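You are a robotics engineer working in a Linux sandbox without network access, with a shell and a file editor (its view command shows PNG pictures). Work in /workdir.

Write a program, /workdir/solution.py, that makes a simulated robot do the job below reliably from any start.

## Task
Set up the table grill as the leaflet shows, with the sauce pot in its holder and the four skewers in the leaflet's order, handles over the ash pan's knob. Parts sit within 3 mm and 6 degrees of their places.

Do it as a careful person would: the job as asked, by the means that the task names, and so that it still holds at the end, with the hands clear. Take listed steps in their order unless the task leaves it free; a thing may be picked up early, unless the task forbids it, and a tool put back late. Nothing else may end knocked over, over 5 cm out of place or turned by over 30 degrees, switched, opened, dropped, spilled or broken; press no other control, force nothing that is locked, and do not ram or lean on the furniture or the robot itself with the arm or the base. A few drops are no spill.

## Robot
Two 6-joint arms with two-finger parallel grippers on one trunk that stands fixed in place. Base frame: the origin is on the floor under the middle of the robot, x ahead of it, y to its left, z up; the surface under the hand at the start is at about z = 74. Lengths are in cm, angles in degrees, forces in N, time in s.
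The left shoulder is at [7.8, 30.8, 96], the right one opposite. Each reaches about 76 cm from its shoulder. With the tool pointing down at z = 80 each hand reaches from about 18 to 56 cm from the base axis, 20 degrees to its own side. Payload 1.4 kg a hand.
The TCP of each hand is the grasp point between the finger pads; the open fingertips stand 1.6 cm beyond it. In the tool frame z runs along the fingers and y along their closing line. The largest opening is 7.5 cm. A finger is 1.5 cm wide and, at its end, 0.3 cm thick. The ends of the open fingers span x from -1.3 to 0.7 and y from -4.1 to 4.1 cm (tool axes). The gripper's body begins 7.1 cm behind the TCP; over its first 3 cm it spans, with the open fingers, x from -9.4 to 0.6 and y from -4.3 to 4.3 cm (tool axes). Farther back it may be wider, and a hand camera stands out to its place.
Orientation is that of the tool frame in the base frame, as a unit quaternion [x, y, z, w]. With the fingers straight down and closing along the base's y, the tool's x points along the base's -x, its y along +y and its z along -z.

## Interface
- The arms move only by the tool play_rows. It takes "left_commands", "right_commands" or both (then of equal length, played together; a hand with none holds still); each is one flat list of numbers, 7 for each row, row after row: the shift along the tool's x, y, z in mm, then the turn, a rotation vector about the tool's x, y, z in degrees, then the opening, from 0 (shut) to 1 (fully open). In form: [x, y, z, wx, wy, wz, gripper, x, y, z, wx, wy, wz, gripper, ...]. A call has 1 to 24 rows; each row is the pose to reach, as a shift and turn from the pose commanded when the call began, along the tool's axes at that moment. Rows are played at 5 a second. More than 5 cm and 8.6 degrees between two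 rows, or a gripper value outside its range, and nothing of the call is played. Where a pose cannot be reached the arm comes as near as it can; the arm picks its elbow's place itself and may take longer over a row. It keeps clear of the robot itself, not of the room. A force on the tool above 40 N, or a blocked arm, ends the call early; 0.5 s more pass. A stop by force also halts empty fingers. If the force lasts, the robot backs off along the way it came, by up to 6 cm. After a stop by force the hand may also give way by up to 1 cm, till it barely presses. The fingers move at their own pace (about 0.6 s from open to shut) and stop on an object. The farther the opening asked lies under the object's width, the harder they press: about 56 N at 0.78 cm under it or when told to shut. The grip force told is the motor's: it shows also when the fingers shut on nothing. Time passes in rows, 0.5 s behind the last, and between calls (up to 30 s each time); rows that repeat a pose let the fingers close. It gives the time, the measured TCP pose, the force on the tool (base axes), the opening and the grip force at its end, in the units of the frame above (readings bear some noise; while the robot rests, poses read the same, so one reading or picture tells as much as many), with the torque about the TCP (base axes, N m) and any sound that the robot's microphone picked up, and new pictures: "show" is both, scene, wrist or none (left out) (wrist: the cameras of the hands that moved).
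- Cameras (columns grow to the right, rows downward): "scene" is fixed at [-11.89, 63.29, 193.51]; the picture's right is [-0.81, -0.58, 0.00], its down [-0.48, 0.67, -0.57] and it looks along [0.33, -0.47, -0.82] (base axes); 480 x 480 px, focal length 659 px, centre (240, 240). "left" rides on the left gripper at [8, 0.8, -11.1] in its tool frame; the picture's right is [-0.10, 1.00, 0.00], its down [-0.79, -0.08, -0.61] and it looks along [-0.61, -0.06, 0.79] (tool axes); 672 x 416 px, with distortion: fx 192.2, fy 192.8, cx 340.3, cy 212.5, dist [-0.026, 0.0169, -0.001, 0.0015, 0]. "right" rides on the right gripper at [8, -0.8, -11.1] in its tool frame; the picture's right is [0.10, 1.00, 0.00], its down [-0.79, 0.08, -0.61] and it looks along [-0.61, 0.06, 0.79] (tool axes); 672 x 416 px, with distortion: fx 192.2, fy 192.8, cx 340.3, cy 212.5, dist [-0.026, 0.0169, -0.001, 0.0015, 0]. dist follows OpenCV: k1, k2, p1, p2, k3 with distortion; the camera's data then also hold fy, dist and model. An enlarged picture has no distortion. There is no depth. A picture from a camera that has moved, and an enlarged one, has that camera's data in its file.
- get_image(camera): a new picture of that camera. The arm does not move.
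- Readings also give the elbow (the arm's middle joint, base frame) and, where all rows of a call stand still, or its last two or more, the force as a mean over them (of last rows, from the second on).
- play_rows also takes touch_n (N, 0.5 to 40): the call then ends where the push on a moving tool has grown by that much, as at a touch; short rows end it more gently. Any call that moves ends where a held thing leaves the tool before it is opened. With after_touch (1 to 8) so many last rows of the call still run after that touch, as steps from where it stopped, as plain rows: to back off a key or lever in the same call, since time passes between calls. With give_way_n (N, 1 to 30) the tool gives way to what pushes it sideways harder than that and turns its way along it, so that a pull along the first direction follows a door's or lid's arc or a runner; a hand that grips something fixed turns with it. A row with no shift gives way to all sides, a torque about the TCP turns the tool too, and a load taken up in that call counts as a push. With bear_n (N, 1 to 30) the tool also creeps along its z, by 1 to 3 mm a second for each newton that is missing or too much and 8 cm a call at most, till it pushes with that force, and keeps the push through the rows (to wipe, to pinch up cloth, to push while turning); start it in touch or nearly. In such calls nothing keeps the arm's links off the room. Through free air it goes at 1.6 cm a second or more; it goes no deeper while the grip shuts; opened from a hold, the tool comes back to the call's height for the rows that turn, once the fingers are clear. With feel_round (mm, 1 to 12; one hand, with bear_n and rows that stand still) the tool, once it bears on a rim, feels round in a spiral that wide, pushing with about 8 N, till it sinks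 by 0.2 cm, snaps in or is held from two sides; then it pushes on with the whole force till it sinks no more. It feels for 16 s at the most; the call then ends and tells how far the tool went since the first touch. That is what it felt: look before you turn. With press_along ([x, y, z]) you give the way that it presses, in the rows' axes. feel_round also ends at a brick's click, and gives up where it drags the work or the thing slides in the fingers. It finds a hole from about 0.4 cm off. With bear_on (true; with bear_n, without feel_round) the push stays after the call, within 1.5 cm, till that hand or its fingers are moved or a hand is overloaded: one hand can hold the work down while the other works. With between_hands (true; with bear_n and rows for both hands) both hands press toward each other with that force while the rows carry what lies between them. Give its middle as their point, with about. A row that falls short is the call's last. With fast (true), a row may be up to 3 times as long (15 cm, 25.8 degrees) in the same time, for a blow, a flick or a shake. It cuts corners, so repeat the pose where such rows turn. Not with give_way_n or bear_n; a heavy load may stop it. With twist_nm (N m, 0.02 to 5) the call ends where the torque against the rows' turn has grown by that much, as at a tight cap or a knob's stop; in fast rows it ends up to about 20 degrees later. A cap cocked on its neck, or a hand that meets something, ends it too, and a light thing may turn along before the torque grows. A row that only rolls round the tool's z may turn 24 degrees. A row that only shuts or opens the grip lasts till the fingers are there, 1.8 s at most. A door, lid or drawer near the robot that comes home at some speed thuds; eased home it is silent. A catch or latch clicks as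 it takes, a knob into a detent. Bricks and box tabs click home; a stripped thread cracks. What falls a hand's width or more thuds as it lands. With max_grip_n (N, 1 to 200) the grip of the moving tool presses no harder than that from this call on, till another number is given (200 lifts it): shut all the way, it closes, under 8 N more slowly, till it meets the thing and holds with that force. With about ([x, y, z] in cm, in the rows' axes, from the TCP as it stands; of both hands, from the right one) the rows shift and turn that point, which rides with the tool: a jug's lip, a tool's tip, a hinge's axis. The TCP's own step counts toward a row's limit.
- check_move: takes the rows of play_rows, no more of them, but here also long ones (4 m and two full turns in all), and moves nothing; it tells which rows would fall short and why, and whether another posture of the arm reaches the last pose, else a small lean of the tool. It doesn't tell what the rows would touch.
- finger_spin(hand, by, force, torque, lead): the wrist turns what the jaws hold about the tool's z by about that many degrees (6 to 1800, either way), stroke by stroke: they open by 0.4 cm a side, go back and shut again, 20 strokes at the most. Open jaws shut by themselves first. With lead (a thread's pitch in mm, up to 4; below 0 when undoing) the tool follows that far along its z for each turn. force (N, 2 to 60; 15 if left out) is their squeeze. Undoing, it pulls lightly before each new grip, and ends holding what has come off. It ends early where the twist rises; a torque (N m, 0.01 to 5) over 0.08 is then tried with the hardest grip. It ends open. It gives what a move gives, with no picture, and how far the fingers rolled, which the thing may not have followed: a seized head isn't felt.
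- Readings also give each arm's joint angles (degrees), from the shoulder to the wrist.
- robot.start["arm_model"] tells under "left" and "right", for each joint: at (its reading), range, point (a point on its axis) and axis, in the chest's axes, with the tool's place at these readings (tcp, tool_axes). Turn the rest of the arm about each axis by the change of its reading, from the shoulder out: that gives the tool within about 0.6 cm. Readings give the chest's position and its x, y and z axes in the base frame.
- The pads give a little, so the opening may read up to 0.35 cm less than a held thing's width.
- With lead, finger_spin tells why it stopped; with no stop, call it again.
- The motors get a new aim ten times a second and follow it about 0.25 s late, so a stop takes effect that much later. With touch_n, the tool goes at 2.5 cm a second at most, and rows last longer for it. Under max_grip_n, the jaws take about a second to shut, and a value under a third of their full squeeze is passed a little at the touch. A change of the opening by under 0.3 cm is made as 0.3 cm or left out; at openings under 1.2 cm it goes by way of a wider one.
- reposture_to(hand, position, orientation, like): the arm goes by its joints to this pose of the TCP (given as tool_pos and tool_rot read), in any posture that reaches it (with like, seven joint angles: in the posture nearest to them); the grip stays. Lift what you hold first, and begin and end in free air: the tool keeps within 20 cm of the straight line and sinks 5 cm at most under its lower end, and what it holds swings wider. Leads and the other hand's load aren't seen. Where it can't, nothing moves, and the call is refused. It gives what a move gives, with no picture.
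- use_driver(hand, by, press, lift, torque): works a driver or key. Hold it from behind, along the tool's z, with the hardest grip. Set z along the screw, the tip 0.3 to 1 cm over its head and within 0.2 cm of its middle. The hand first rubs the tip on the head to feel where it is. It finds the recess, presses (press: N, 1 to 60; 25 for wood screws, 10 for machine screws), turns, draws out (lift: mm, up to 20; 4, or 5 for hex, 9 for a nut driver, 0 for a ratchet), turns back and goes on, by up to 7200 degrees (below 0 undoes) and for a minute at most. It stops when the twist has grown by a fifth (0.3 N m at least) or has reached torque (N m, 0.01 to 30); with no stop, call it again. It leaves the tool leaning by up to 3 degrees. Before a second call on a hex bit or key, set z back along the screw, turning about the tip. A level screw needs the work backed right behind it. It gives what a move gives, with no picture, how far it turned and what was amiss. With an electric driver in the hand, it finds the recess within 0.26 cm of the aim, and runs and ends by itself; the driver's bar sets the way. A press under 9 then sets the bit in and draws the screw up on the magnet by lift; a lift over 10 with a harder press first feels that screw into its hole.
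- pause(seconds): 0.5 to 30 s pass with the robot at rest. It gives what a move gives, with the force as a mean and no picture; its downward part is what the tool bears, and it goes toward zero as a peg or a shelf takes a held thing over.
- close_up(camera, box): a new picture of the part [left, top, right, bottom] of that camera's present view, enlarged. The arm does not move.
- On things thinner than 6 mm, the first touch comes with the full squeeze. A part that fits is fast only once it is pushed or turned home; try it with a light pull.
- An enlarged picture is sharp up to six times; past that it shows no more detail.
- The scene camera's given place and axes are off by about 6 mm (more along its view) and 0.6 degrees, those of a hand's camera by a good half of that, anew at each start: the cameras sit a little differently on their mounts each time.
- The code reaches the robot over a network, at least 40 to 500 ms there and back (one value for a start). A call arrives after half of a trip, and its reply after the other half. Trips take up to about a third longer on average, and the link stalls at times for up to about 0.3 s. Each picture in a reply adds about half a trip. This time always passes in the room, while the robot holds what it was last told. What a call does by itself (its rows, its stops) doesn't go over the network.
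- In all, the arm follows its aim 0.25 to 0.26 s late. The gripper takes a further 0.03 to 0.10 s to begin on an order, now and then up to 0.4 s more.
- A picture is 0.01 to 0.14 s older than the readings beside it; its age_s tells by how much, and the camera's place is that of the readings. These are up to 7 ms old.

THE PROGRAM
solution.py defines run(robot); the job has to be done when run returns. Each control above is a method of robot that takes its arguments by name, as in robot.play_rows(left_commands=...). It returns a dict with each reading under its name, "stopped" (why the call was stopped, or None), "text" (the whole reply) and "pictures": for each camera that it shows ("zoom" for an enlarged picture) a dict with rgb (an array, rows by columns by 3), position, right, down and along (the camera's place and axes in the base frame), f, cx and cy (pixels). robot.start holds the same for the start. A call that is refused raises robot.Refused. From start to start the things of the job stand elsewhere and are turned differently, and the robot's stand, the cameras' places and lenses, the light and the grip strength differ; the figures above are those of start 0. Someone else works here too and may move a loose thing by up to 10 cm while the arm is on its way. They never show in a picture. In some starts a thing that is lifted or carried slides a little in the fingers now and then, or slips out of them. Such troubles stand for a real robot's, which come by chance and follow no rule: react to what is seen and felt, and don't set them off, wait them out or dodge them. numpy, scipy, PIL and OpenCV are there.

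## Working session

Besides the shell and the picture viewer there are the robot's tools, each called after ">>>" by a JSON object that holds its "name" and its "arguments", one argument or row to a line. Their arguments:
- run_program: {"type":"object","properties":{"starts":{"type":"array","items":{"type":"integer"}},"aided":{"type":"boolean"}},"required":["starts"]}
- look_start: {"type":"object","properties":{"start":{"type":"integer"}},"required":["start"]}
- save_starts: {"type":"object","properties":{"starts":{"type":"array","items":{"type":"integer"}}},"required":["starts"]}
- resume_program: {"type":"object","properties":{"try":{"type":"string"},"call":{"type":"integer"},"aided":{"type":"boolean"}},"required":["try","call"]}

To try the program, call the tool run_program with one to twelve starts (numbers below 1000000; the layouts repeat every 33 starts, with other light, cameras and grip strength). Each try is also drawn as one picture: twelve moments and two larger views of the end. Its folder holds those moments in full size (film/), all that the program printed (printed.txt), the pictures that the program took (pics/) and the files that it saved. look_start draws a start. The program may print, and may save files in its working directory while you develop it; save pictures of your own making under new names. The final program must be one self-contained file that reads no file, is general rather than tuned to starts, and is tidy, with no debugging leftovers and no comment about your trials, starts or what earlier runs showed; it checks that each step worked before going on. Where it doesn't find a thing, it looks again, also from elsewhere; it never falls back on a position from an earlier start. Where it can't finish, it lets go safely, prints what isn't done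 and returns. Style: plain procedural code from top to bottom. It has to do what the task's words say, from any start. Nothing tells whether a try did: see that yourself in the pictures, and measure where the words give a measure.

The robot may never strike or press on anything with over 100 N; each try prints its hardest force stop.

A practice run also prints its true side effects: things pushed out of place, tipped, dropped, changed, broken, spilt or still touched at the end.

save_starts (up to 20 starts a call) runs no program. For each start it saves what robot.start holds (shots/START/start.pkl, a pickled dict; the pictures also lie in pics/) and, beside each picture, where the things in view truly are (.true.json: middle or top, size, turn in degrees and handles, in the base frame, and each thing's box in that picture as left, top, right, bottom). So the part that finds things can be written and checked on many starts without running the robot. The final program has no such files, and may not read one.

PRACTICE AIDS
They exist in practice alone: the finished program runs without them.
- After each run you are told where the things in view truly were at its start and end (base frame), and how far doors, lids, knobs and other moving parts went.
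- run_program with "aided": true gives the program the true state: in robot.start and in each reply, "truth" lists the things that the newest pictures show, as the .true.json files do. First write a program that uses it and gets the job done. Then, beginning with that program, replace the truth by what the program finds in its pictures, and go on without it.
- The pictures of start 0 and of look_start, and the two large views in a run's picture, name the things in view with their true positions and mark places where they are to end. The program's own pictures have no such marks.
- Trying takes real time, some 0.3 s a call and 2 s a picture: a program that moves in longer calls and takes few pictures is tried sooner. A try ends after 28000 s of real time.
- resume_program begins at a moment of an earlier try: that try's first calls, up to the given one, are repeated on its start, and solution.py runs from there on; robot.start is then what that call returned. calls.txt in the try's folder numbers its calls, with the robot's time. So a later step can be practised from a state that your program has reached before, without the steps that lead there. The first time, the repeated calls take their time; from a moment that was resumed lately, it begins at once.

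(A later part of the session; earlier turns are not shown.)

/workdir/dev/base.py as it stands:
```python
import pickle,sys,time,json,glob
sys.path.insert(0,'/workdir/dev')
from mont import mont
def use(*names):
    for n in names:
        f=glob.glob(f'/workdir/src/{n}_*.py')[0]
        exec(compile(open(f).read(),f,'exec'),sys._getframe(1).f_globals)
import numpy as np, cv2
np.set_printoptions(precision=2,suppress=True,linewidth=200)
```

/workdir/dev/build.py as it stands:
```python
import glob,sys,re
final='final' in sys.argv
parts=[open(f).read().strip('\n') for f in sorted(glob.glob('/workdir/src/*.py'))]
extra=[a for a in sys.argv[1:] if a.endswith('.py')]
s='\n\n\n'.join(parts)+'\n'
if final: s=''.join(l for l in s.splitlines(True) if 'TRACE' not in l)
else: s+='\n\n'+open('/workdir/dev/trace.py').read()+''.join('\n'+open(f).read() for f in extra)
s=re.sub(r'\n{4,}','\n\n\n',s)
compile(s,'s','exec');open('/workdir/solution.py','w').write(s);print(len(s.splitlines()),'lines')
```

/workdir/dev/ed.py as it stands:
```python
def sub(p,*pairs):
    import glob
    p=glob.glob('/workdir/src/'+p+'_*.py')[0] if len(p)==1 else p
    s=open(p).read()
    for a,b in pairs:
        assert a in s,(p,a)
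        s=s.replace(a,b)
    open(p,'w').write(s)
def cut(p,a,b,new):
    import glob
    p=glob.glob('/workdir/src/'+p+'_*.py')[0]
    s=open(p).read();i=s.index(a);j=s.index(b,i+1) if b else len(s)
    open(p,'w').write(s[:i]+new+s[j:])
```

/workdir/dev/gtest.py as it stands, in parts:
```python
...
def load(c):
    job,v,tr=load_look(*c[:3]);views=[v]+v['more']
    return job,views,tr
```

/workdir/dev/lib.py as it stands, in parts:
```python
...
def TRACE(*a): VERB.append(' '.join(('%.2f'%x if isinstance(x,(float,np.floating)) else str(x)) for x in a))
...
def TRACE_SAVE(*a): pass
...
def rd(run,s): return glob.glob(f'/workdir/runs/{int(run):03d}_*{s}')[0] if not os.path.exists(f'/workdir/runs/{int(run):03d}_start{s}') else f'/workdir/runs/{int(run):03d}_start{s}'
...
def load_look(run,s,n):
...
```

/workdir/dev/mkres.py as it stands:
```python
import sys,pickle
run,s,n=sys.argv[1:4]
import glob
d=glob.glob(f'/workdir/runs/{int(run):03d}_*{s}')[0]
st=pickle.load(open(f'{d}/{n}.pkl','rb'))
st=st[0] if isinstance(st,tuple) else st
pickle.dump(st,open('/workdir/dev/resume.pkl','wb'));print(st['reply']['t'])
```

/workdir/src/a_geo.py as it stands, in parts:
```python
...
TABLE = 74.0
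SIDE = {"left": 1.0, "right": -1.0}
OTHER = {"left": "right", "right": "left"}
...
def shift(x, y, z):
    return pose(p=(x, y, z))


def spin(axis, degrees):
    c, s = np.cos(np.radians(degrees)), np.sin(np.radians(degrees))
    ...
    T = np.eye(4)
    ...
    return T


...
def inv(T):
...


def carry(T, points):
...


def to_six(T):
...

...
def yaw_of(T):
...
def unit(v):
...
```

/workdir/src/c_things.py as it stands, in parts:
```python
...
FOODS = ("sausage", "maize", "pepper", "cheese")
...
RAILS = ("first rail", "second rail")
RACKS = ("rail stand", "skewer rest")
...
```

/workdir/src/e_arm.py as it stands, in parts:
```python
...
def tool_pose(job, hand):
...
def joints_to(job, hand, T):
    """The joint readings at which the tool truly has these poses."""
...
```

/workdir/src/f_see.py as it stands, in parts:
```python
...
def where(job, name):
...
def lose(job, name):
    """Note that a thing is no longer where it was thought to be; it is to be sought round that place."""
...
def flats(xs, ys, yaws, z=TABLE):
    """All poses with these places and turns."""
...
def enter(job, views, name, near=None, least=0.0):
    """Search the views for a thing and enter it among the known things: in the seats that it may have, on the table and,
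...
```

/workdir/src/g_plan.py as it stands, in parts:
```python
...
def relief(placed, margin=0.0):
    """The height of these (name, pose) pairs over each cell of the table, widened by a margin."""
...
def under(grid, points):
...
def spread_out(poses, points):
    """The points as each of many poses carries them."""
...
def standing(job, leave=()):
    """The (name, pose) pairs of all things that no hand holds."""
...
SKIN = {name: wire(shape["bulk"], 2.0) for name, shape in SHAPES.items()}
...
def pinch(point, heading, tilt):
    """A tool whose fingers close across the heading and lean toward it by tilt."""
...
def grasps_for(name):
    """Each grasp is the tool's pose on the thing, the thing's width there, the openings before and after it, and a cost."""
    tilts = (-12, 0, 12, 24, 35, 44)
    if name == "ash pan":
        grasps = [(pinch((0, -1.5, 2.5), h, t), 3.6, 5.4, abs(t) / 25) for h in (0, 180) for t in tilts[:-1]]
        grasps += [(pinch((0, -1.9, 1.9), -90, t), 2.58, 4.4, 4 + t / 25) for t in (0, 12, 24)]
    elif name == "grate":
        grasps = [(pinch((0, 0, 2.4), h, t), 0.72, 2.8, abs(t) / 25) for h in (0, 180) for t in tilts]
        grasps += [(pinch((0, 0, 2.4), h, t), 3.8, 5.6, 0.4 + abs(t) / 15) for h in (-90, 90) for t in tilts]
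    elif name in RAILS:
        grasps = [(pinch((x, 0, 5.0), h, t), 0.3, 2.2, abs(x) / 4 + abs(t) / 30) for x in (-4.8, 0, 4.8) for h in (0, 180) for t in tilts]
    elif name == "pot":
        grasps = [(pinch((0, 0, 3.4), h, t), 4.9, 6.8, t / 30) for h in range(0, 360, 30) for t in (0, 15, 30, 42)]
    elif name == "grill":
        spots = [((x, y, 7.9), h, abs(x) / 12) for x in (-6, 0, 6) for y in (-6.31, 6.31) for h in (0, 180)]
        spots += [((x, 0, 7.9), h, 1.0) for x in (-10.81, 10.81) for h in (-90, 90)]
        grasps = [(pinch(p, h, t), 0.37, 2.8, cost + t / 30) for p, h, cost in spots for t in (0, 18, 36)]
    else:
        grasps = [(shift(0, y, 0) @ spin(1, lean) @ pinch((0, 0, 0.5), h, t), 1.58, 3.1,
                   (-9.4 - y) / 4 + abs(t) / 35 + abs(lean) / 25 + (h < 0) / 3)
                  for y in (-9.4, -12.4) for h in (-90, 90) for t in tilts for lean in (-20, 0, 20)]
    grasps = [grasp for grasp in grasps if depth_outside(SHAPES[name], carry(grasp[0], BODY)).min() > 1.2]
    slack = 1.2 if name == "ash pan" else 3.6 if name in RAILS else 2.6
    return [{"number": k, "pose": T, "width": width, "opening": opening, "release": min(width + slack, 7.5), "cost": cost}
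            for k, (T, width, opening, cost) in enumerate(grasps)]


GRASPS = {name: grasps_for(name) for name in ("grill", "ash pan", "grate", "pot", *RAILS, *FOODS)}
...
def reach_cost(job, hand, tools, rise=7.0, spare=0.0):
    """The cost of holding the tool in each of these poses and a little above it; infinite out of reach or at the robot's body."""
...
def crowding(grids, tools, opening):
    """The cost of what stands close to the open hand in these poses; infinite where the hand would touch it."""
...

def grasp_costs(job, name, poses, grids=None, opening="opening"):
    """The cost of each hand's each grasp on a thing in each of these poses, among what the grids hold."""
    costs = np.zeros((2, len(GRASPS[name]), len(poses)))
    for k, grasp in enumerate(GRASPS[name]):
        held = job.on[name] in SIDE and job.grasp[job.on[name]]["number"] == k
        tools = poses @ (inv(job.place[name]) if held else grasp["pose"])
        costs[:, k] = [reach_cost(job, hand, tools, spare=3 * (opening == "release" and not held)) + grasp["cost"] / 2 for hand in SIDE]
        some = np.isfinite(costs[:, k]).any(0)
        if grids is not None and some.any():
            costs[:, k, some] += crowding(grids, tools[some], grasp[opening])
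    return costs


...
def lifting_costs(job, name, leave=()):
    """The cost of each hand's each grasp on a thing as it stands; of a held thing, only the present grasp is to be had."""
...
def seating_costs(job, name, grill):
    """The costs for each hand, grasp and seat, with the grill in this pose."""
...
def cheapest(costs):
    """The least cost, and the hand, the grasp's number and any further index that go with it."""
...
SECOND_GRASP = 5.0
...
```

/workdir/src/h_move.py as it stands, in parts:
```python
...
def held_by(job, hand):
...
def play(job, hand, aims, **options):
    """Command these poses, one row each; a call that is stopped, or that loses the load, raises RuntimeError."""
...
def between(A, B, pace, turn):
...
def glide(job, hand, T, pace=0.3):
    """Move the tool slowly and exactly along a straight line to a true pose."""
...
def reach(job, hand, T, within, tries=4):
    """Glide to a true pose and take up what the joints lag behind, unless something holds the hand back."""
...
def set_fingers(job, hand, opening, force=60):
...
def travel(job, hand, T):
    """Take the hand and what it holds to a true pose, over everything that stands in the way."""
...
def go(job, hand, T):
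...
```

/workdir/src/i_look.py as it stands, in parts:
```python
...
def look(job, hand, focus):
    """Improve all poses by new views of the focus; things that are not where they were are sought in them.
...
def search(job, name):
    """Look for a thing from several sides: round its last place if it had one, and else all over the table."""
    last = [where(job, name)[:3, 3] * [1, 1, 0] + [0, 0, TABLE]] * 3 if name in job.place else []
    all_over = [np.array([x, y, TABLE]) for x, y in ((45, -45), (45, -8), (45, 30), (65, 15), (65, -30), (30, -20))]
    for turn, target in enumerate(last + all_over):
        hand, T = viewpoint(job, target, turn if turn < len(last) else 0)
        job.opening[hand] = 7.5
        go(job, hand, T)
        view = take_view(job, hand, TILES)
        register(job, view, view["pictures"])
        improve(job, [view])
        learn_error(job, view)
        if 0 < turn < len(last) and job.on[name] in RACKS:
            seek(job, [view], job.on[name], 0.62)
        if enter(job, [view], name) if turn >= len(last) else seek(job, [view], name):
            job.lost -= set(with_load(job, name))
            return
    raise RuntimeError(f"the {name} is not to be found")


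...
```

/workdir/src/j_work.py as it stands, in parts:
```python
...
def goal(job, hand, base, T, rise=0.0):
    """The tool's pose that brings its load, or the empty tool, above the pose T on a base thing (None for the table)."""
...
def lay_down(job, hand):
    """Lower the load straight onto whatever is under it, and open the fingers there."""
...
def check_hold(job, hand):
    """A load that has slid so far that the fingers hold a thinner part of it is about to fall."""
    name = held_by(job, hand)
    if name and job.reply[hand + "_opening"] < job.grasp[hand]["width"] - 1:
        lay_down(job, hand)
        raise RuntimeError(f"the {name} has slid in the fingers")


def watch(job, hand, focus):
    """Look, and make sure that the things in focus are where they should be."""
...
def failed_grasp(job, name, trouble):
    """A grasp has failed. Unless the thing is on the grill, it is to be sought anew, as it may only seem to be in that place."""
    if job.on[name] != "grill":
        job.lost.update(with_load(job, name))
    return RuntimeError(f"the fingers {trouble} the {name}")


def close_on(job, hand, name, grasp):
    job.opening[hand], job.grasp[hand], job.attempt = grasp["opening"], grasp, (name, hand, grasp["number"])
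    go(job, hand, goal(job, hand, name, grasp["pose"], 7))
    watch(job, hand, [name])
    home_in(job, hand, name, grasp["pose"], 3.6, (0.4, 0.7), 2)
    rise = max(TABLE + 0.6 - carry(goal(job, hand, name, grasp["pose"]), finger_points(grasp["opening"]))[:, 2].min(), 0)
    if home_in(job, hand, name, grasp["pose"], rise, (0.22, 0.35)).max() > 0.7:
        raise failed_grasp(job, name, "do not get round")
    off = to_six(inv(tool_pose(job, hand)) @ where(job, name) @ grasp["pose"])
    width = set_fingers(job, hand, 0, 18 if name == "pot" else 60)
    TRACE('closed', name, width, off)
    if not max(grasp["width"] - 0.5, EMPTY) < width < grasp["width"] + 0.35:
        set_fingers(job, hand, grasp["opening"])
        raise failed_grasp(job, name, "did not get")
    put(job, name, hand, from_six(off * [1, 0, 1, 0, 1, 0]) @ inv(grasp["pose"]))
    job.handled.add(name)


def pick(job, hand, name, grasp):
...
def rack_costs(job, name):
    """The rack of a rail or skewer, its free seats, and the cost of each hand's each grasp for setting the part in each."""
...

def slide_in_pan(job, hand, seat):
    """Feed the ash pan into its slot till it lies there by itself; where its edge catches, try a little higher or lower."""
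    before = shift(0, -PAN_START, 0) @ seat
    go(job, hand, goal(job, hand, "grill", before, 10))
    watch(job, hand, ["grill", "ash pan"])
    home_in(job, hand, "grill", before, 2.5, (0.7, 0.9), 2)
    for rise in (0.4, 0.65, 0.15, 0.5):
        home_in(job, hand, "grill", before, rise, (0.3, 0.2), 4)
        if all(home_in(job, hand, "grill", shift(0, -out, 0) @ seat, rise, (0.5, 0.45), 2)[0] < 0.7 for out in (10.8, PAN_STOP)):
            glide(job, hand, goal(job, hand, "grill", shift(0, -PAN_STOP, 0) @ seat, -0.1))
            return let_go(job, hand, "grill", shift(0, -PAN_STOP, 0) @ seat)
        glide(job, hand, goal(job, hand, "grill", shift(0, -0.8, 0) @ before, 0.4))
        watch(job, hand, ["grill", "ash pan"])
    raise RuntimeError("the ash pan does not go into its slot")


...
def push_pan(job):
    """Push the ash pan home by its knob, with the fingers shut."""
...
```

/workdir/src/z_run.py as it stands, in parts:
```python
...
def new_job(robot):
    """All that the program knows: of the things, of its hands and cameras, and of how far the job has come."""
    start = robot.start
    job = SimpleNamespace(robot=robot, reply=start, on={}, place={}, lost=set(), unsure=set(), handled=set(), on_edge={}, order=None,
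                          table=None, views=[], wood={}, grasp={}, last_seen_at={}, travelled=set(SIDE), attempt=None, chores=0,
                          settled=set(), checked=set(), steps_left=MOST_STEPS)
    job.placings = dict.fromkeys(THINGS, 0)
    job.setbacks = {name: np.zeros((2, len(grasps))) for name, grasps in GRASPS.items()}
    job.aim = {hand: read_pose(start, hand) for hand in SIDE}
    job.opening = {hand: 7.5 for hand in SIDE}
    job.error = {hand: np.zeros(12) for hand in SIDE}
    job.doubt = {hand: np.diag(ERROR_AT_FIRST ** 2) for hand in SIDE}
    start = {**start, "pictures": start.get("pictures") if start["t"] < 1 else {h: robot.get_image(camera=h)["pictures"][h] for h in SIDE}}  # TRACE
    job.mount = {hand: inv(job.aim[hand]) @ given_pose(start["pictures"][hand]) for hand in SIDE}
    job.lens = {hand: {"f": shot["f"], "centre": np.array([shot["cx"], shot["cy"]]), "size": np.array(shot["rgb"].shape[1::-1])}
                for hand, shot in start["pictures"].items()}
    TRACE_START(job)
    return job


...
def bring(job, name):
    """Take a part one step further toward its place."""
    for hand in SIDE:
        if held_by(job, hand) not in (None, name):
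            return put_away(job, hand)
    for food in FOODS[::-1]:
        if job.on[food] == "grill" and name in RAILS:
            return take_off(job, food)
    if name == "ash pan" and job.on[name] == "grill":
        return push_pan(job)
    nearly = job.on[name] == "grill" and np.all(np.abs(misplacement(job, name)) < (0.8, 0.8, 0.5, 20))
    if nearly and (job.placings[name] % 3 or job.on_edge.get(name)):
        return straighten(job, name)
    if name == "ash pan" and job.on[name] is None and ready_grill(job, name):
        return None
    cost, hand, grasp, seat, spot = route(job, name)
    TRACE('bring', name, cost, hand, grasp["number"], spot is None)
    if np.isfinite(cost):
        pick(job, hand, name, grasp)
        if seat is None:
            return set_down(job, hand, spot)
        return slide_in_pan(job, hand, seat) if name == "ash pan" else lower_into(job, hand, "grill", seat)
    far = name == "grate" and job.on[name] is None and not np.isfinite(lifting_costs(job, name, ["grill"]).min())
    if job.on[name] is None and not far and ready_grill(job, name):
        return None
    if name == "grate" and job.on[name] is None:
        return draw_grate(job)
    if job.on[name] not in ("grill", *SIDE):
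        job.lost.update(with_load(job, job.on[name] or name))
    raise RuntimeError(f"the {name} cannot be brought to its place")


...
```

View /workdir/view/a.png

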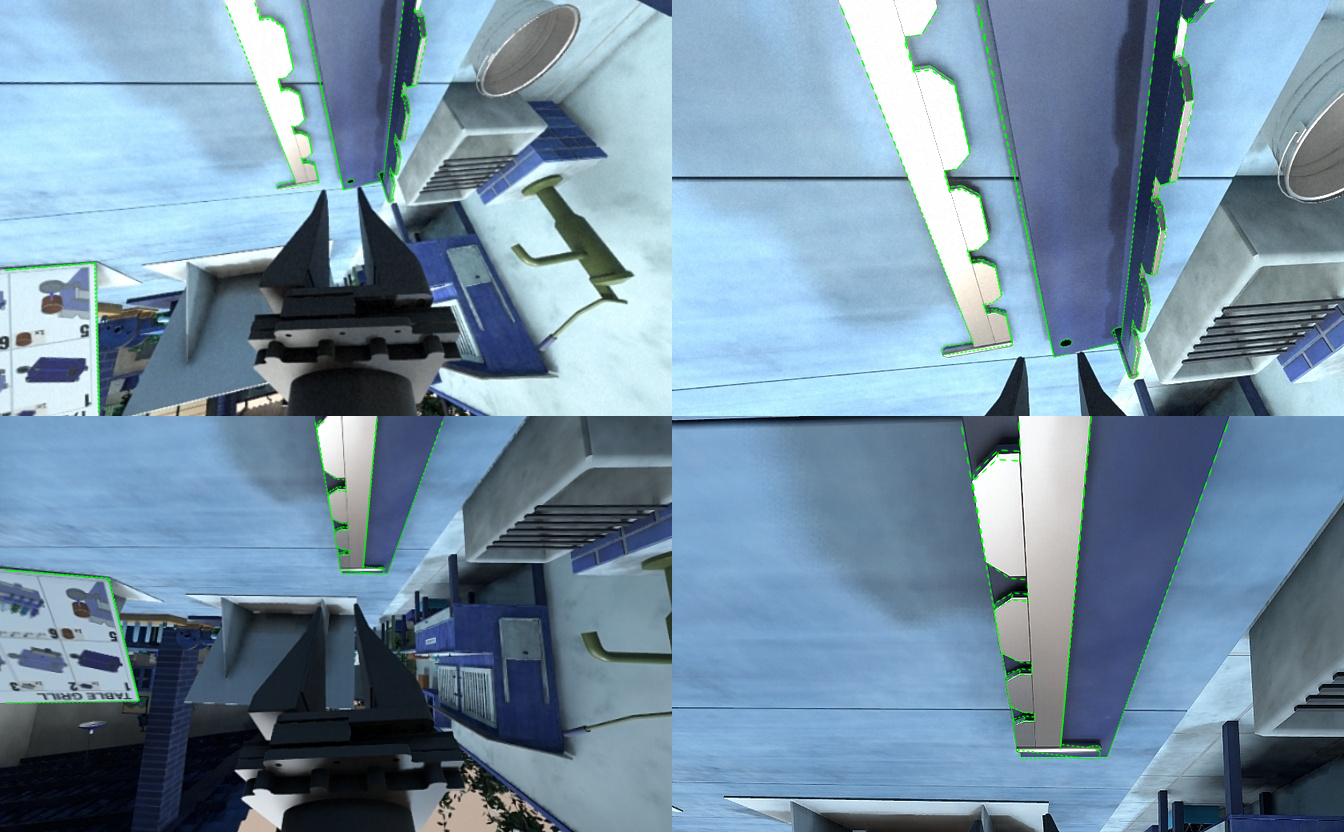

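```bash
cd /workdir && cat > /tmp/e.py <<'EOF'
from ed import *
sub('g',('''for x in (-4.8, 0, 4.8) for h in (0, 180) for t in tilts]
''','''for x in (-4.8, 0, 4.8) for h in (0, 180) for t in tilts]
        grasps += [(shift(x, 0, 4.4) @ spin(0, side) @ pinch((0, 0, -0.3), h, t) @ shift(0, 0, -1.55), 3.16, 4.6, t / 15)
                   for x in (-4.8, 4.8) for side in (-90, 90) for h in (0, 180) for t in (0, 12, 24)]
'''),
('''    return [{"number": k, "pose": T, "width": width, "opening": opening, "release": min(width + slack, 7.5), "cost": cost}
            for k,''','''    return [{"number": k, "pose": T, "width": width, "opening": opening, "release": min(width + slack, 7.5), "cost": cost,
             "edgewise": name in RAILS and width > 1} for k,'''),
('''def grasp_costs(job, name, poses, grids=None, opening="opening"):
    """The cost of each hand's each grasp on a thing in each of these poses, among what the grids hold."""
    costs = np.zeros((2, len(GRASPS[name]), len(poses)))
    for k, grasp in enumerate(GRASPS[name]):
''','''def toppled(name, T):
    """Whether this is a rail that lies on its side; it can then be pinched only from edge to edge."""
    return name in RAILS and T[2, 2] < 0.77


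def grasp_costs(job, name, poses, grids=None, opening="opening"):
    """The cost of each hand's each grasp on a thing in each of these poses, among what the grids hold."""
    costs = np.full((2, len(GRASPS[name]), len(poses)), np.inf)
    for k, grasp in enumerate(GRASPS[name]):
        if grasp["edgewise"] != toppled(name, poses[0]):
            continue
'''))
sub('j',('''    off = to_six(inv(tool_pose(job, hand)) @ where(job, name) @ grasp["pose"])
    width = set_fingers(job, hand, 0, 18 if name == "pot" else 60)
''','''    if grasp["edgewise"]:
        glide(job, hand, goal(job, hand, name, grasp["pose"], -0.5))
    grip(job, hand, name, grasp)


def grip(job, hand, name, grasp):
    """Shut the fingers on a thing, and check by their opening that they have it."""
    off = to_six(inv(tool_pose(job, hand)) @ where(job, name) @ grasp["pose"])
    width = set_fingers(job, hand, 0, 18 if name == "pot" else 60)
'''),
('''    if job.on[name] != "grill":
        job.lost.update''','''    if job.on[name] not in ("grill", *SIDE):
        job.lost.update'''),
('''Unless the thing is on the grill, it is to be sought anew''','''A thing on the table or in a rack is to be sought anew'''),
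('''    name = held_by(job, hand)
    if name in (*RAILS, *FOODS):
''','''    name = held_by(job, hand)
    if job.grasp[hand]["edgewise"]:
        go(job, hand, goal(job, hand, None, job.taken_from, 4))
        return lay_down(job, hand)
    if name in (*RAILS, *FOODS):
'''),
('''def slide_in_pan(job, hand, seat):''','''def meeting(job, name, giver, first):
    """The best way to pass on a rail that is pinched from edge to edge: its pose in the air, and the other hand's grasp by its faces."""
    taker, below = OTHER[giver], relief(standing(job, [name]), 3)
    rails = np.concatenate([flats((30, 35, 40), (-6, 2, 10, 18), range(0, 360, 15), z) @ spin(0, roll) @ shift(0, 0, -4.4)
                            for z in (94, 99) for roll in (-55, -45, 45, 55)])
    givers = rails @ first["pose"]
    costs = sum(reach_cost(job, giver, givers @ shift(0, 0, back), 0) for back in (0, -6))
    costs += (under(below, spread_out(rails, SKIN[name])).max(1) - TABLE) / 5
    seating, racking = seating_costs(job, name, where(job, "grill")), rack_costs(job, name)[2]
    onward = np.minimum(seating.min(2), racking.min(2) + SECOND_GRASP)[list(SIDE).index(taker)]
    best = (np.inf, None, None)
    for grasp in GRASPS[name]:
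        if np.isfinite(onward[grasp["number"]]) and abs(grasp["pose"][0, 3] - first["pose"][0, 3]) > 8:
            takers = rails @ grasp["pose"]
            total = costs + onward[grasp["number"]] + sum(reach_cost(job, taker, takers @ shift(0, 0, back), 0) for back in (0, -9))
            total += 3 * (takers[:, 1, 2] - givers[:, 1, 2]) * SIDE[taker]
            best = min(best, (total.min(), rails[total.argmin()], grasp), key=lambda option: option[0])
    return best


def pick_toppled(job, name):
    """Pinch a rail that lies on its side from edge to edge, in the way that best lets it be passed on."""
    lifting = lifting_costs(job, name)
    for side, k in zip(*np.nonzero(np.isfinite(lifting))):
        lifting[side, k] += meeting(job, name, list(SIDE)[side], GRASPS[name][k])[0]
    cost, hand, k = cheapest(lifting)
    TRACE('bring', name, cost, hand, k, 'edgewise')
    if not np.isfinite(cost):
        job.lost.add(name)
        raise RuntimeError(f"the {name} lies where it cannot be grasped")
    job.taken_from = where(job, name)
    pick(job, hand, name, GRASPS[name][k])


def pass_on(job, name):
    """Pass a rail that is pinched from edge to edge to the other hand, which can hold it upright."""
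    giver, taker = job.on[name], OTHER[job.on[name]]
    _, rail, grasp = meeting(job, name, giver, job.grasp[giver])
    TRACE('meeting', _, to_six(rail), grasp["number"])
    if grasp is None:
        raise RuntimeError(f"the {name} cannot be passed on")
    go(job, giver, goal(job, giver, None, rail))
    watch(job, giver, [name])
    job.opening[taker], job.grasp[taker] = 5.5, grasp
    travel(job, taker, where(job, name) @ grasp["pose"] @ shift(0, 0, -9))
    for back in (-4, 0):
        reach(job, taker, where(job, name) @ grasp["pose"] @ shift(0, 0, back), (0.4, 0.4), 2)
        if back:
            look(job, taker, [name])
    grip(job, taker, name, grasp)
    set_fingers(job, giver, 6)
    glide(job, giver, tool_pose(job, giver) @ shift(0, 0, -6), 0.5)
    set_fingers(job, giver, 7.5)
    watch(job, taker, [name])


def slide_in_pan(job, hand, seat):'''))
sub('z',('''    if name == "ash pan" and job.on[name] == "grill":
        return push_pan(job)
''','''    if job.on[name] in SIDE and job.grasp[job.on[name]]["edgewise"]:
        return pass_on(job, name)
    if job.on[name] is None and toppled(name, job.place[name]):
        return pick_toppled(job, name)
    if name == "ash pan" and job.on[name] == "grill":
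        return push_pan(job)
'''),
("settled=set(), checked=set(), steps_left","settled=set(), checked=set(), taken_from=None, steps_left"))
EOF
dev/py /tmp/e.py; cat > /tmp/v.py <<'EOF'
from lib import *
import re,time
for run,s,pat,name in ((42,314,'first','first rail'),(37,241,'secon','second rail')):
    L=open(rd(run,s)+'/trace.txt').read().split('slipped')[1]
    n=int(re.search(r'look (\d+) \w+ corr[^\n]*\*'+pat,L).group(1))
    job,v,tr=load_look(run,s,n);job.handled.add(name);lose(job,name)
    job.setbacks = {name: np.zeros((2, len(grasps))) for name, grasps in GRASPS.items()}
    enter(job,[v],name,where(job,name));t=time.time()
    L=lifting_costs(job,name);print(len(GRASPS[name]),np.argwhere(np.isfinite(L)).tolist(),L[np.isfinite(L)].round(1))
    for side,k in np.argwhere(np.isfinite(L)):
        h=list(SIDE)[side];c,R,g=meeting(job,name,h,GRASPS[name][k])
        if g: print(h,k,'%.1f'%c,carry(R,(0,0,4.4)).round(0),round(yaw_of(R)),g['number'],joints_to(job,h,R@GRASPS[name][k]['pose']).round(0),joints_to(job,OTHER[h],R@g['pose']).round(0))
    print(time.time()-t)
EOF
dev/py /tmp/v.py
```

```text
58 [[0, 49]] [2.]
left 49 -0.5 [30. 18. 94.] 60 3 [ 23. -33. 147.  32.  87. -96.] [46. 43. 72. 44. 35. 12.]
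0.1694340705871582
58 [[0, 34], [0, 35], [0, 36], [0, 48]] [2.  2.4 2.8 2.8]
left 34 -1.9 [35.  2. 94.] 30 27 [ 39.  -5. 132.  10.  75.  75.] [ 34.  19. 108.   4.  58.  31.]
left 35 -2.0 [35. 18. 94.] -15 28 [  2.  -2. 119.  56.  54.  -7.] [  60.   27.  105.  -12.   90. -100.]
left 36 -2.0 [40. 18. 94.] -15 28 [  1.  -3. 121.  41.  53.  -0.] [  54.   32.   97.   -8.   85. -103.]
left 48 -2.5 [35. 10. 94.] -30 0 [ 16.  18. 102.  39.  43.   4.] [ 50.  18. 109.   6.  72.  81.]
0.31838178634643555
```

```bash
cd /workdir && cat > dev/fixres.py <<'EOF'
from lib import *
st=pickle.load(open('/workdir/dev/resume.pkl','rb'))
st['setbacks']={name: np.zeros((2, len(grasps))) for name, grasps in GRASPS.items()}
st['grasp']={h:{'edgewise':False,**g} for h,g in st['grasp'].items()}
pickle.dump(st,open('/workdir/dev/resume.pkl','wb'))
EOF
cat > dev/x_stop.py <<'EOF'
# development only: stop once both rails are in
_next=next_step
def next_step(job):
    return False if set(RAILS)<=job.settled else _next(job)
MOST_SETBACKS=8
EOF
dev/py mkres.py 42 314 state_255; dev/py fixres.py; sed -n '253,256p' runs/042_start314/calls.txt; python3 dev/build.py dev/x_stop.py
```

```text
578.2
253 571.9 s play_rows
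254 577.2 s play_rows
255 578.2 s play_rows
256 581.8 s play_rows
2601 lines
```

>>> {"name": "resume_program", "arguments": {
  "try": "042_start314",
  "call": 255,
  "aided": true
}}

```text
start 314: the program ran to its end; ended at 875 s after 141 calls; force stops 0; side effects: none; picture: runs/044_start314/film.png
truly, at the start (base frame, cm): table grill middle [52.6, -1.9, 78.6], turned -179.0 degrees; ash pan middle [38.8, 17.5, 75.4], turned 1.0 degrees; fire grate middle [62.7, 24.1, 75.6], turned 3.0 degrees; notched rail middle [46.6, 42.7, 77.4], turned 13.0 degrees; notched rail middle [47.6, 38.4, 77.4], turned 13.0 degrees; sausage skewer middle [40.6, -39.9, 77.3], turned -90.0 degrees; maize skewer middle [55.6, -22.0, 75.4], turned -85.0 degrees; pepper skewer middle [40.6, -44.7, 77.3], turned -90.0 degrees; cheese skewer middle [40.6, -35.1, 77.3], turned -90.0 degrees; sauce pot middle [39.7, -19.7, 76.2], turned -114.0 degrees; skewer rest middle [44.0, -37.5, 76.3], turned -90.0 degrees; rail stand middle [47.1, 40.6, 75.0], turned -77.0 degrees
truly, at the end (base frame, cm): table grill middle [45.8, -0.6, 78.6], turned -59.0 degrees; ash pan middle [42.4, 0.9, 76.8], turned -59.0 degrees; fire grate middle [44.2, 1.9, 80.2], turned -59.0 degrees; notched rail middle [48.6, 4.5, 84.0], turned -59.0 degrees; notched rail middle [40.1, -0.5, 84.0], turned -59.0 degrees; sausage skewer middle [40.6, -39.9, 77.3], turned -90.0 degrees; maize skewer middle [55.6, -22.0, 75.4], turned -85.0 degrees; pepper skewer middle [40.6, -44.7, 77.3], turned -90.0 degrees; cheese skewer middle [40.6, -35.1, 77.3], turned -90.0 degrees; sauce pot middle [39.7, -19.7, 76.2], turned -114.0 degrees; rail stand middle [46.5, 40.5, 75.0],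 turned -77.0 degrees; skewer rest middle [44.0, -37.5, 76.3], turned -90.0 degrees
Setback: the first rail lies where it cannot be grasped
Setback: the first rail lies where it cannot be grasped
Setback: the first rail lies where it cannot be grasped
Setback: the first rail lies where it cannot be grasped
Not in place: pot, sausage, maize, pepper, cheese
```

```bash
cd /workdir && grep -v "  reach" runs/044_start314/trace.txt | grep -v "locate\|toppled\|register" | cut -c1-190 | head -64; grep "locate" runs/044_start314/trace.txt | head -8 | cut -c1-120
```

```text
[0 578 379] STATE first rail
[5 586 390] STATE first rail
[5 586 390] bring first rail inf left 0 edgewise
[5 586 390] TROUBLE the first rail lies where it cannot be grasped 
[5 586 390] STATE first rail
[10 595 402] STATE first rail
[10 595 403] bring first rail inf left 0 edgewise
[10 595 403] TROUBLE the first rail lies where it cannot be grasped 
[10 595 403] STATE first rail
[15 605 415] STATE first rail
[15 605 415] bring first rail inf left 0 edgewise
[15 605 415] TROUBLE the first rail lies where it cannot be grasped 
[15 605 415] STATE first rail
[20 616 428] STATE first rail
[20 616 428] bring first rail inf left 0 edgewise
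[20 616 428] TROUBLE the first rail lies where it cannot be grasped 
[20 616 428] STATE first rail
[25 625 440] STATE first rail
[25 625 441] bring first rail -2.35 left 39 edgewise
[29 639 454] look 1 l corr 0.12 0.7 *first 0.82/1953 
[32 645 460] look 2 l corr 0.06 0.1 *first 0.82/1992 
[32 645 460] home first rail None 3.60 [0.22 0.1 ]
[36 654 468] look 3 l corr 0.03 0.2 *first 0.80/2095 
[36 654 468] home first rail None 0.95 [0.08 0.05]
[38 660 473] closed first rail 3.13 [ 0.07  0.05  0.4  -0.18 -0.36 -0.24]
[40 667 483] done first rail None
[40 667 483] STATE first rail
[40 667 483] meeting -3.15 [26.88 19.8  91.48 49.73 28.71 55.15] 27
[45 681 505]   SLID first rail [0.61 0.81 0.76 0.57] [ 0.27  0.   -0.09 -0.02 -5.05 -0.12]
[45 681 505] look 4 l corr 0.83 0.8 skewe 0.49/1034 *first 0.83/1851 peppe 0.46/500 
[50 696 527] look 5 r corr 0.57 0.8 *first 0.59/1630 
[52 703 536] closed first rail 0.28 [-0.32  0.38 -0.1  -0.17 -0.06  0.2 ]
[58 712 552] look 6 r corr 0.12 0.2 *first 0.76/1955 
[58 712 552] done first rail None
[58 712 552] STATE first rail
[58 712 552] bring first rail 1.18 right 27 True
[68 735 593] look 7 rl corr 0.44 0.4 *grill 0.78/6189 *first 0.66/3271  | first rail true [ 0.73 -5.02 15.4 ] err [-0.08 -0.05  0.05] yaw -0.1 tilt 1 est 1.1
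[72 742 606] look 8 rl corr 0.19 0.3 *grill 0.79/5409 *first 0.72/2587  | first rail true [-0.07 -5.01 13.  ] err [-0.06 -0.06  0.11] yaw 0.3 tilt 0 est 0.5
[72 742 606] home grill first rail 3.25 [0.17 0.21]
[77 751 627] look 9 rl corr 0.07 0.1 *grill 0.79/6186 *first 0.74/2516  | first rail true [ 0.11 -4.89 10.9 ] err [-0.08 -0.04  0.08] yaw -0.0 tilt 0 est 0.4
[77 751 627] home grill first rail 1.25 [0.09 0.28]
[82 759 642] look 10 rl corr 0.04 0.1 *grill 0.77/6247 *first 0.71/2523  | first rail true [ 0.06 -4.97 10.2 ] err [-0.07 -0.03  0.05] yaw -0.1 tilt 0 est 0.2
[82 759 642] home grill first rail 0.35 [0.01 0.12]
[90 774 660] look 11 rl corr 0.03 0.1 *grill 0.80/6857 *first 0.74/3222 peppe 0.49/482  | first rail true [ 0.03 -4.83 10.  ] err [ 0.02 -0.12  0.05] yaw 0.1 tilt 0 est 0.8
[90 774 660] done first rail [0.04 0.05 0.05 0.82]
[90 774 660] STATE first rail
[90 774 660] STATE second rail
[90 774 660] bring second rail 0.80 left 14 True
[97 793 675] look 12 l corr 0.46 0.9 *secon 0.82/1984 
[100 799 680] look 13 l corr 0.03 0.1 *secon 0.69/2370 
[100 799 680] home second rail None 3.60 [0.12 0.16]
[104 807 687] look 14 l corr 0.08 0.1 *secon 0.70/2524 
[104 807 687] home second rail None 0 [0.2  0.22]
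[105 809 689] closed second rail 0.28 [ 0.23 -0.09  0.11  0.17  0.38  0.05]
[114 826 716] look 15 lr corr 0.66 0.9 *grill 0.72/7177 *secon 0.80/3585 maize 0.44/682  | second rail true [-0.65  5.49 15.3 ] err [-0.06 -0.03  0.08] yaw -0.0 tilt 2 est 1.8
[121 843 743] look 16 lr corr 0.09 0.1 *grill 0.71/5979 skewe 0.45/887 *secon 0.79/3112 maize 0.43/377 peppe 0.48/696  | second rail true [-0.02  4.99 13.3 ] err [-0.02 -0.07  0.01] yaw 0.1 
[121 843 743] home grill second rail 3.25 [0.09 0.07]
[125 848 755] look 17 lr corr 0.05 0.1 *grill 0.72/5823 skewe 0.44/775 *secon 0.77/3045 maize 0.36/267 peppe 0.47/655  | second rail true [ 0.12  5.03 11.5 ] err [-0.05 -0.01  0.01] yaw -0.1
[125 848 755] home grill second rail 1.25 [0.08 0.31]
[129 853 767] look 18 lr corr 0.06 0.1 *grill 0.72/5698 skewe 0.46/605 *secon 0.78/2997 maize 0.39/277 peppe 0.41/452  | second rail true [-0.02  4.99 10.4 ] err [-0.01 -0.02  0.07] yaw 0.0 
[129 853 767] home grill second rail 0.35 [0.04 0.14]
[137 866 791] look 19 lr corr 0.06 0.1 *grill 0.73/5595 skewe 0.46/517 *secon 0.72/3642 maize 0.48/648  | second rail true [ 0.12  5.03 10.  ] err [-0.08 -0.05  0.  ] yaw -0.1 tilt 0 est 0.8
[137 866 791] done second rail [ 0.04 -0.03  0.    0.81]
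[137 866 791] STATE second rail
[5 586 387]   locate first rail share 0.65 colour 0.50 length 1361 [47.76 37.53 74.3 ] 11
[5 586 387]   locate first rail share 0.36 colour 0.50 length 2047 [40.44 -0.2  80.84] -60
[5 586 387]   locate first rail share 0.46 colour 0.50 length 1039 [49.11  5.5  80.86] -56
[5 586 390]   locate first rail share 0.80 colour 0.50 length 1553 [50.25 29.5  73.74] -171
[5 586 390]   locate first rail share 0.47 colour 0.50 length 1802 [45.3  28.68 74.46] -171
[5 586 390]   locate first rail share 0.58 colour 0.50 length 1471 [54.79 30.18 73.9 ] -171
[5 586 390]   locate first rail share 0.40 colour 0.50 length 1753 [47.28 37.98 83.05] -168
[10 595 399]   locate first rail share 0.65 colour 0.50 length 1401 [47.92 37.44 74.31] 11
```

View /workdir/runs/044_start314/film.png

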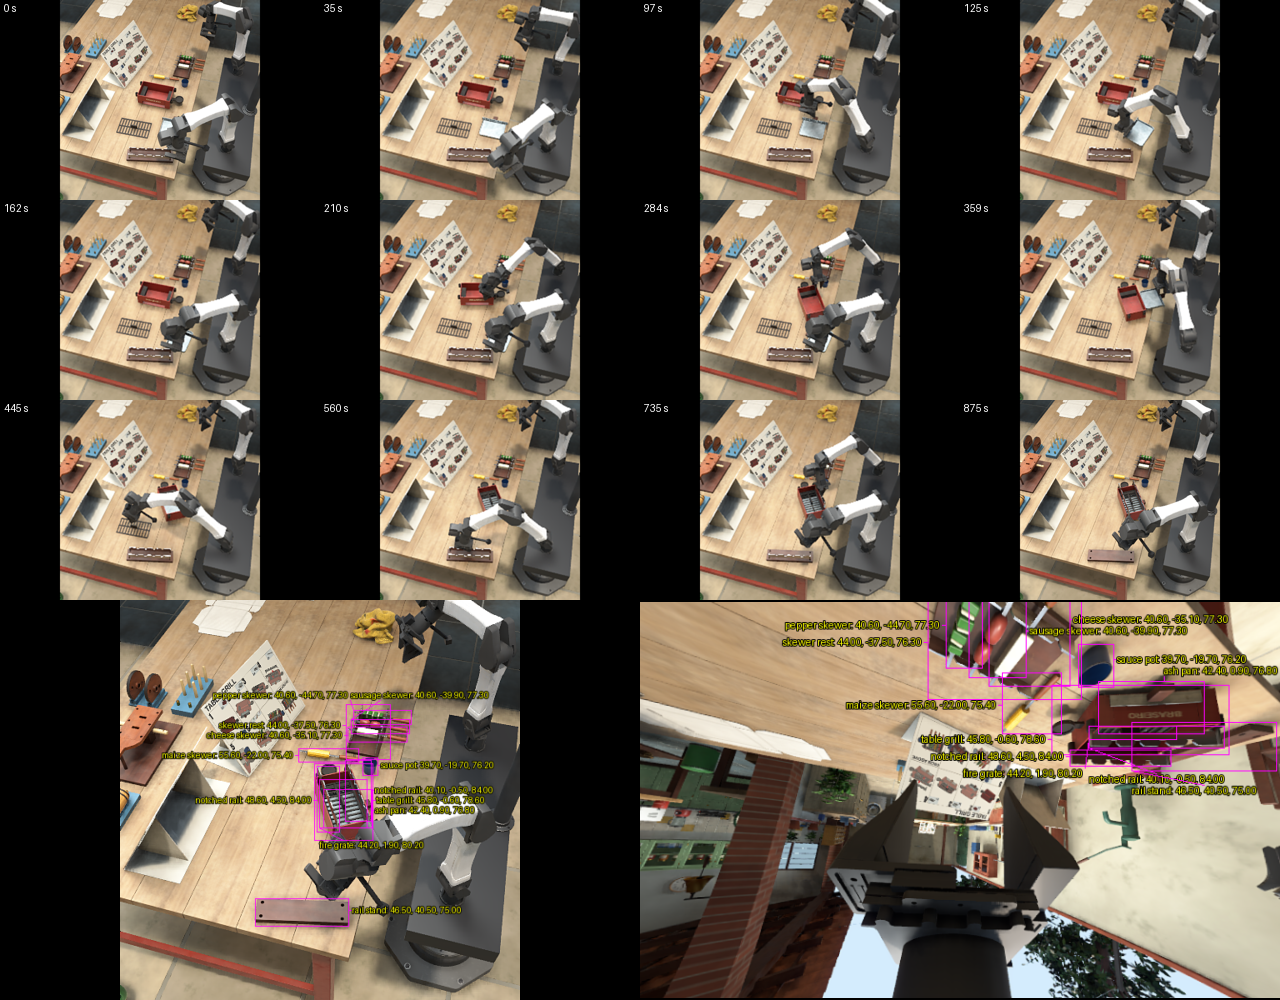

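```bash
cd /workdir && cat > /tmp/e.py <<'EOF'
from ed import *
sub('g',('crowding(grids, tools[some], grasp[opening])','crowding(grids, shift(0, 0, 0.8 * grasp["edgewise"]) @ tools[some], grasp[opening])'))
sub('i',('''        if 0 < turn < len(last) and job.on[name] in RACKS:''','''        if name in RAILS: TRACE_SAVE(f'search{_CALLS[0]}', job, [[view]])
        if 0 < turn < len(last) and job.on[name] in RACKS:'''))
EOF
dev/py /tmp/e.py; grep -q _CALLS dev/lib.py || echo '_CALLS=[0]' >> dev/lib.py; rm -f dev/resume.pkl; cat > dev/x_rail.py <<'EOF'
# development only: drop each rail once, to practise the recovery; stop once both rails are in
_pick=pick; _dropped=set(); _rng=[None]
def pick(job,hand,name,grasp):
    _pick(job,hand,name,grasp)
    if _rng[0] is None: _rng[0]=np.random.default_rng(int(abs(job.robot.start['left_tool_pos'][0])*1000))
    r=_rng[0]
    if name in _dropped or name not in RAILS: return
    _dropped.add(name)
    up=r.uniform(0,8); d=np.r_[unit((where(job,'grill')-where(job,name))[:2,3])*r.uniform(0,1)**2*12+r.normal(0,0.5,2),up]
    play(job,hand,between(job.aim[hand],shift(0,0,up)@job.aim[hand],1.5,5)+between(shift(0,0,up)@job.aim[hand],shift(*d)@job.aim[hand]@spin(2,r.normal(0,5)),1.5,5))
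    TRACE('TEXT DROP',name,d)
    set_fingers(job,hand,r.uniform(0.8,2))
    lose(job,name)
    raise RuntimeError('dropped '+name)
_next=next_step
def next_step(job):
    return False if set(RAILS)<=job.settled else _next(job)
MOST_SETBACKS=12
EOF
python3 dev/build.py dev/x_rail.py
```

```text
2615 lines
```

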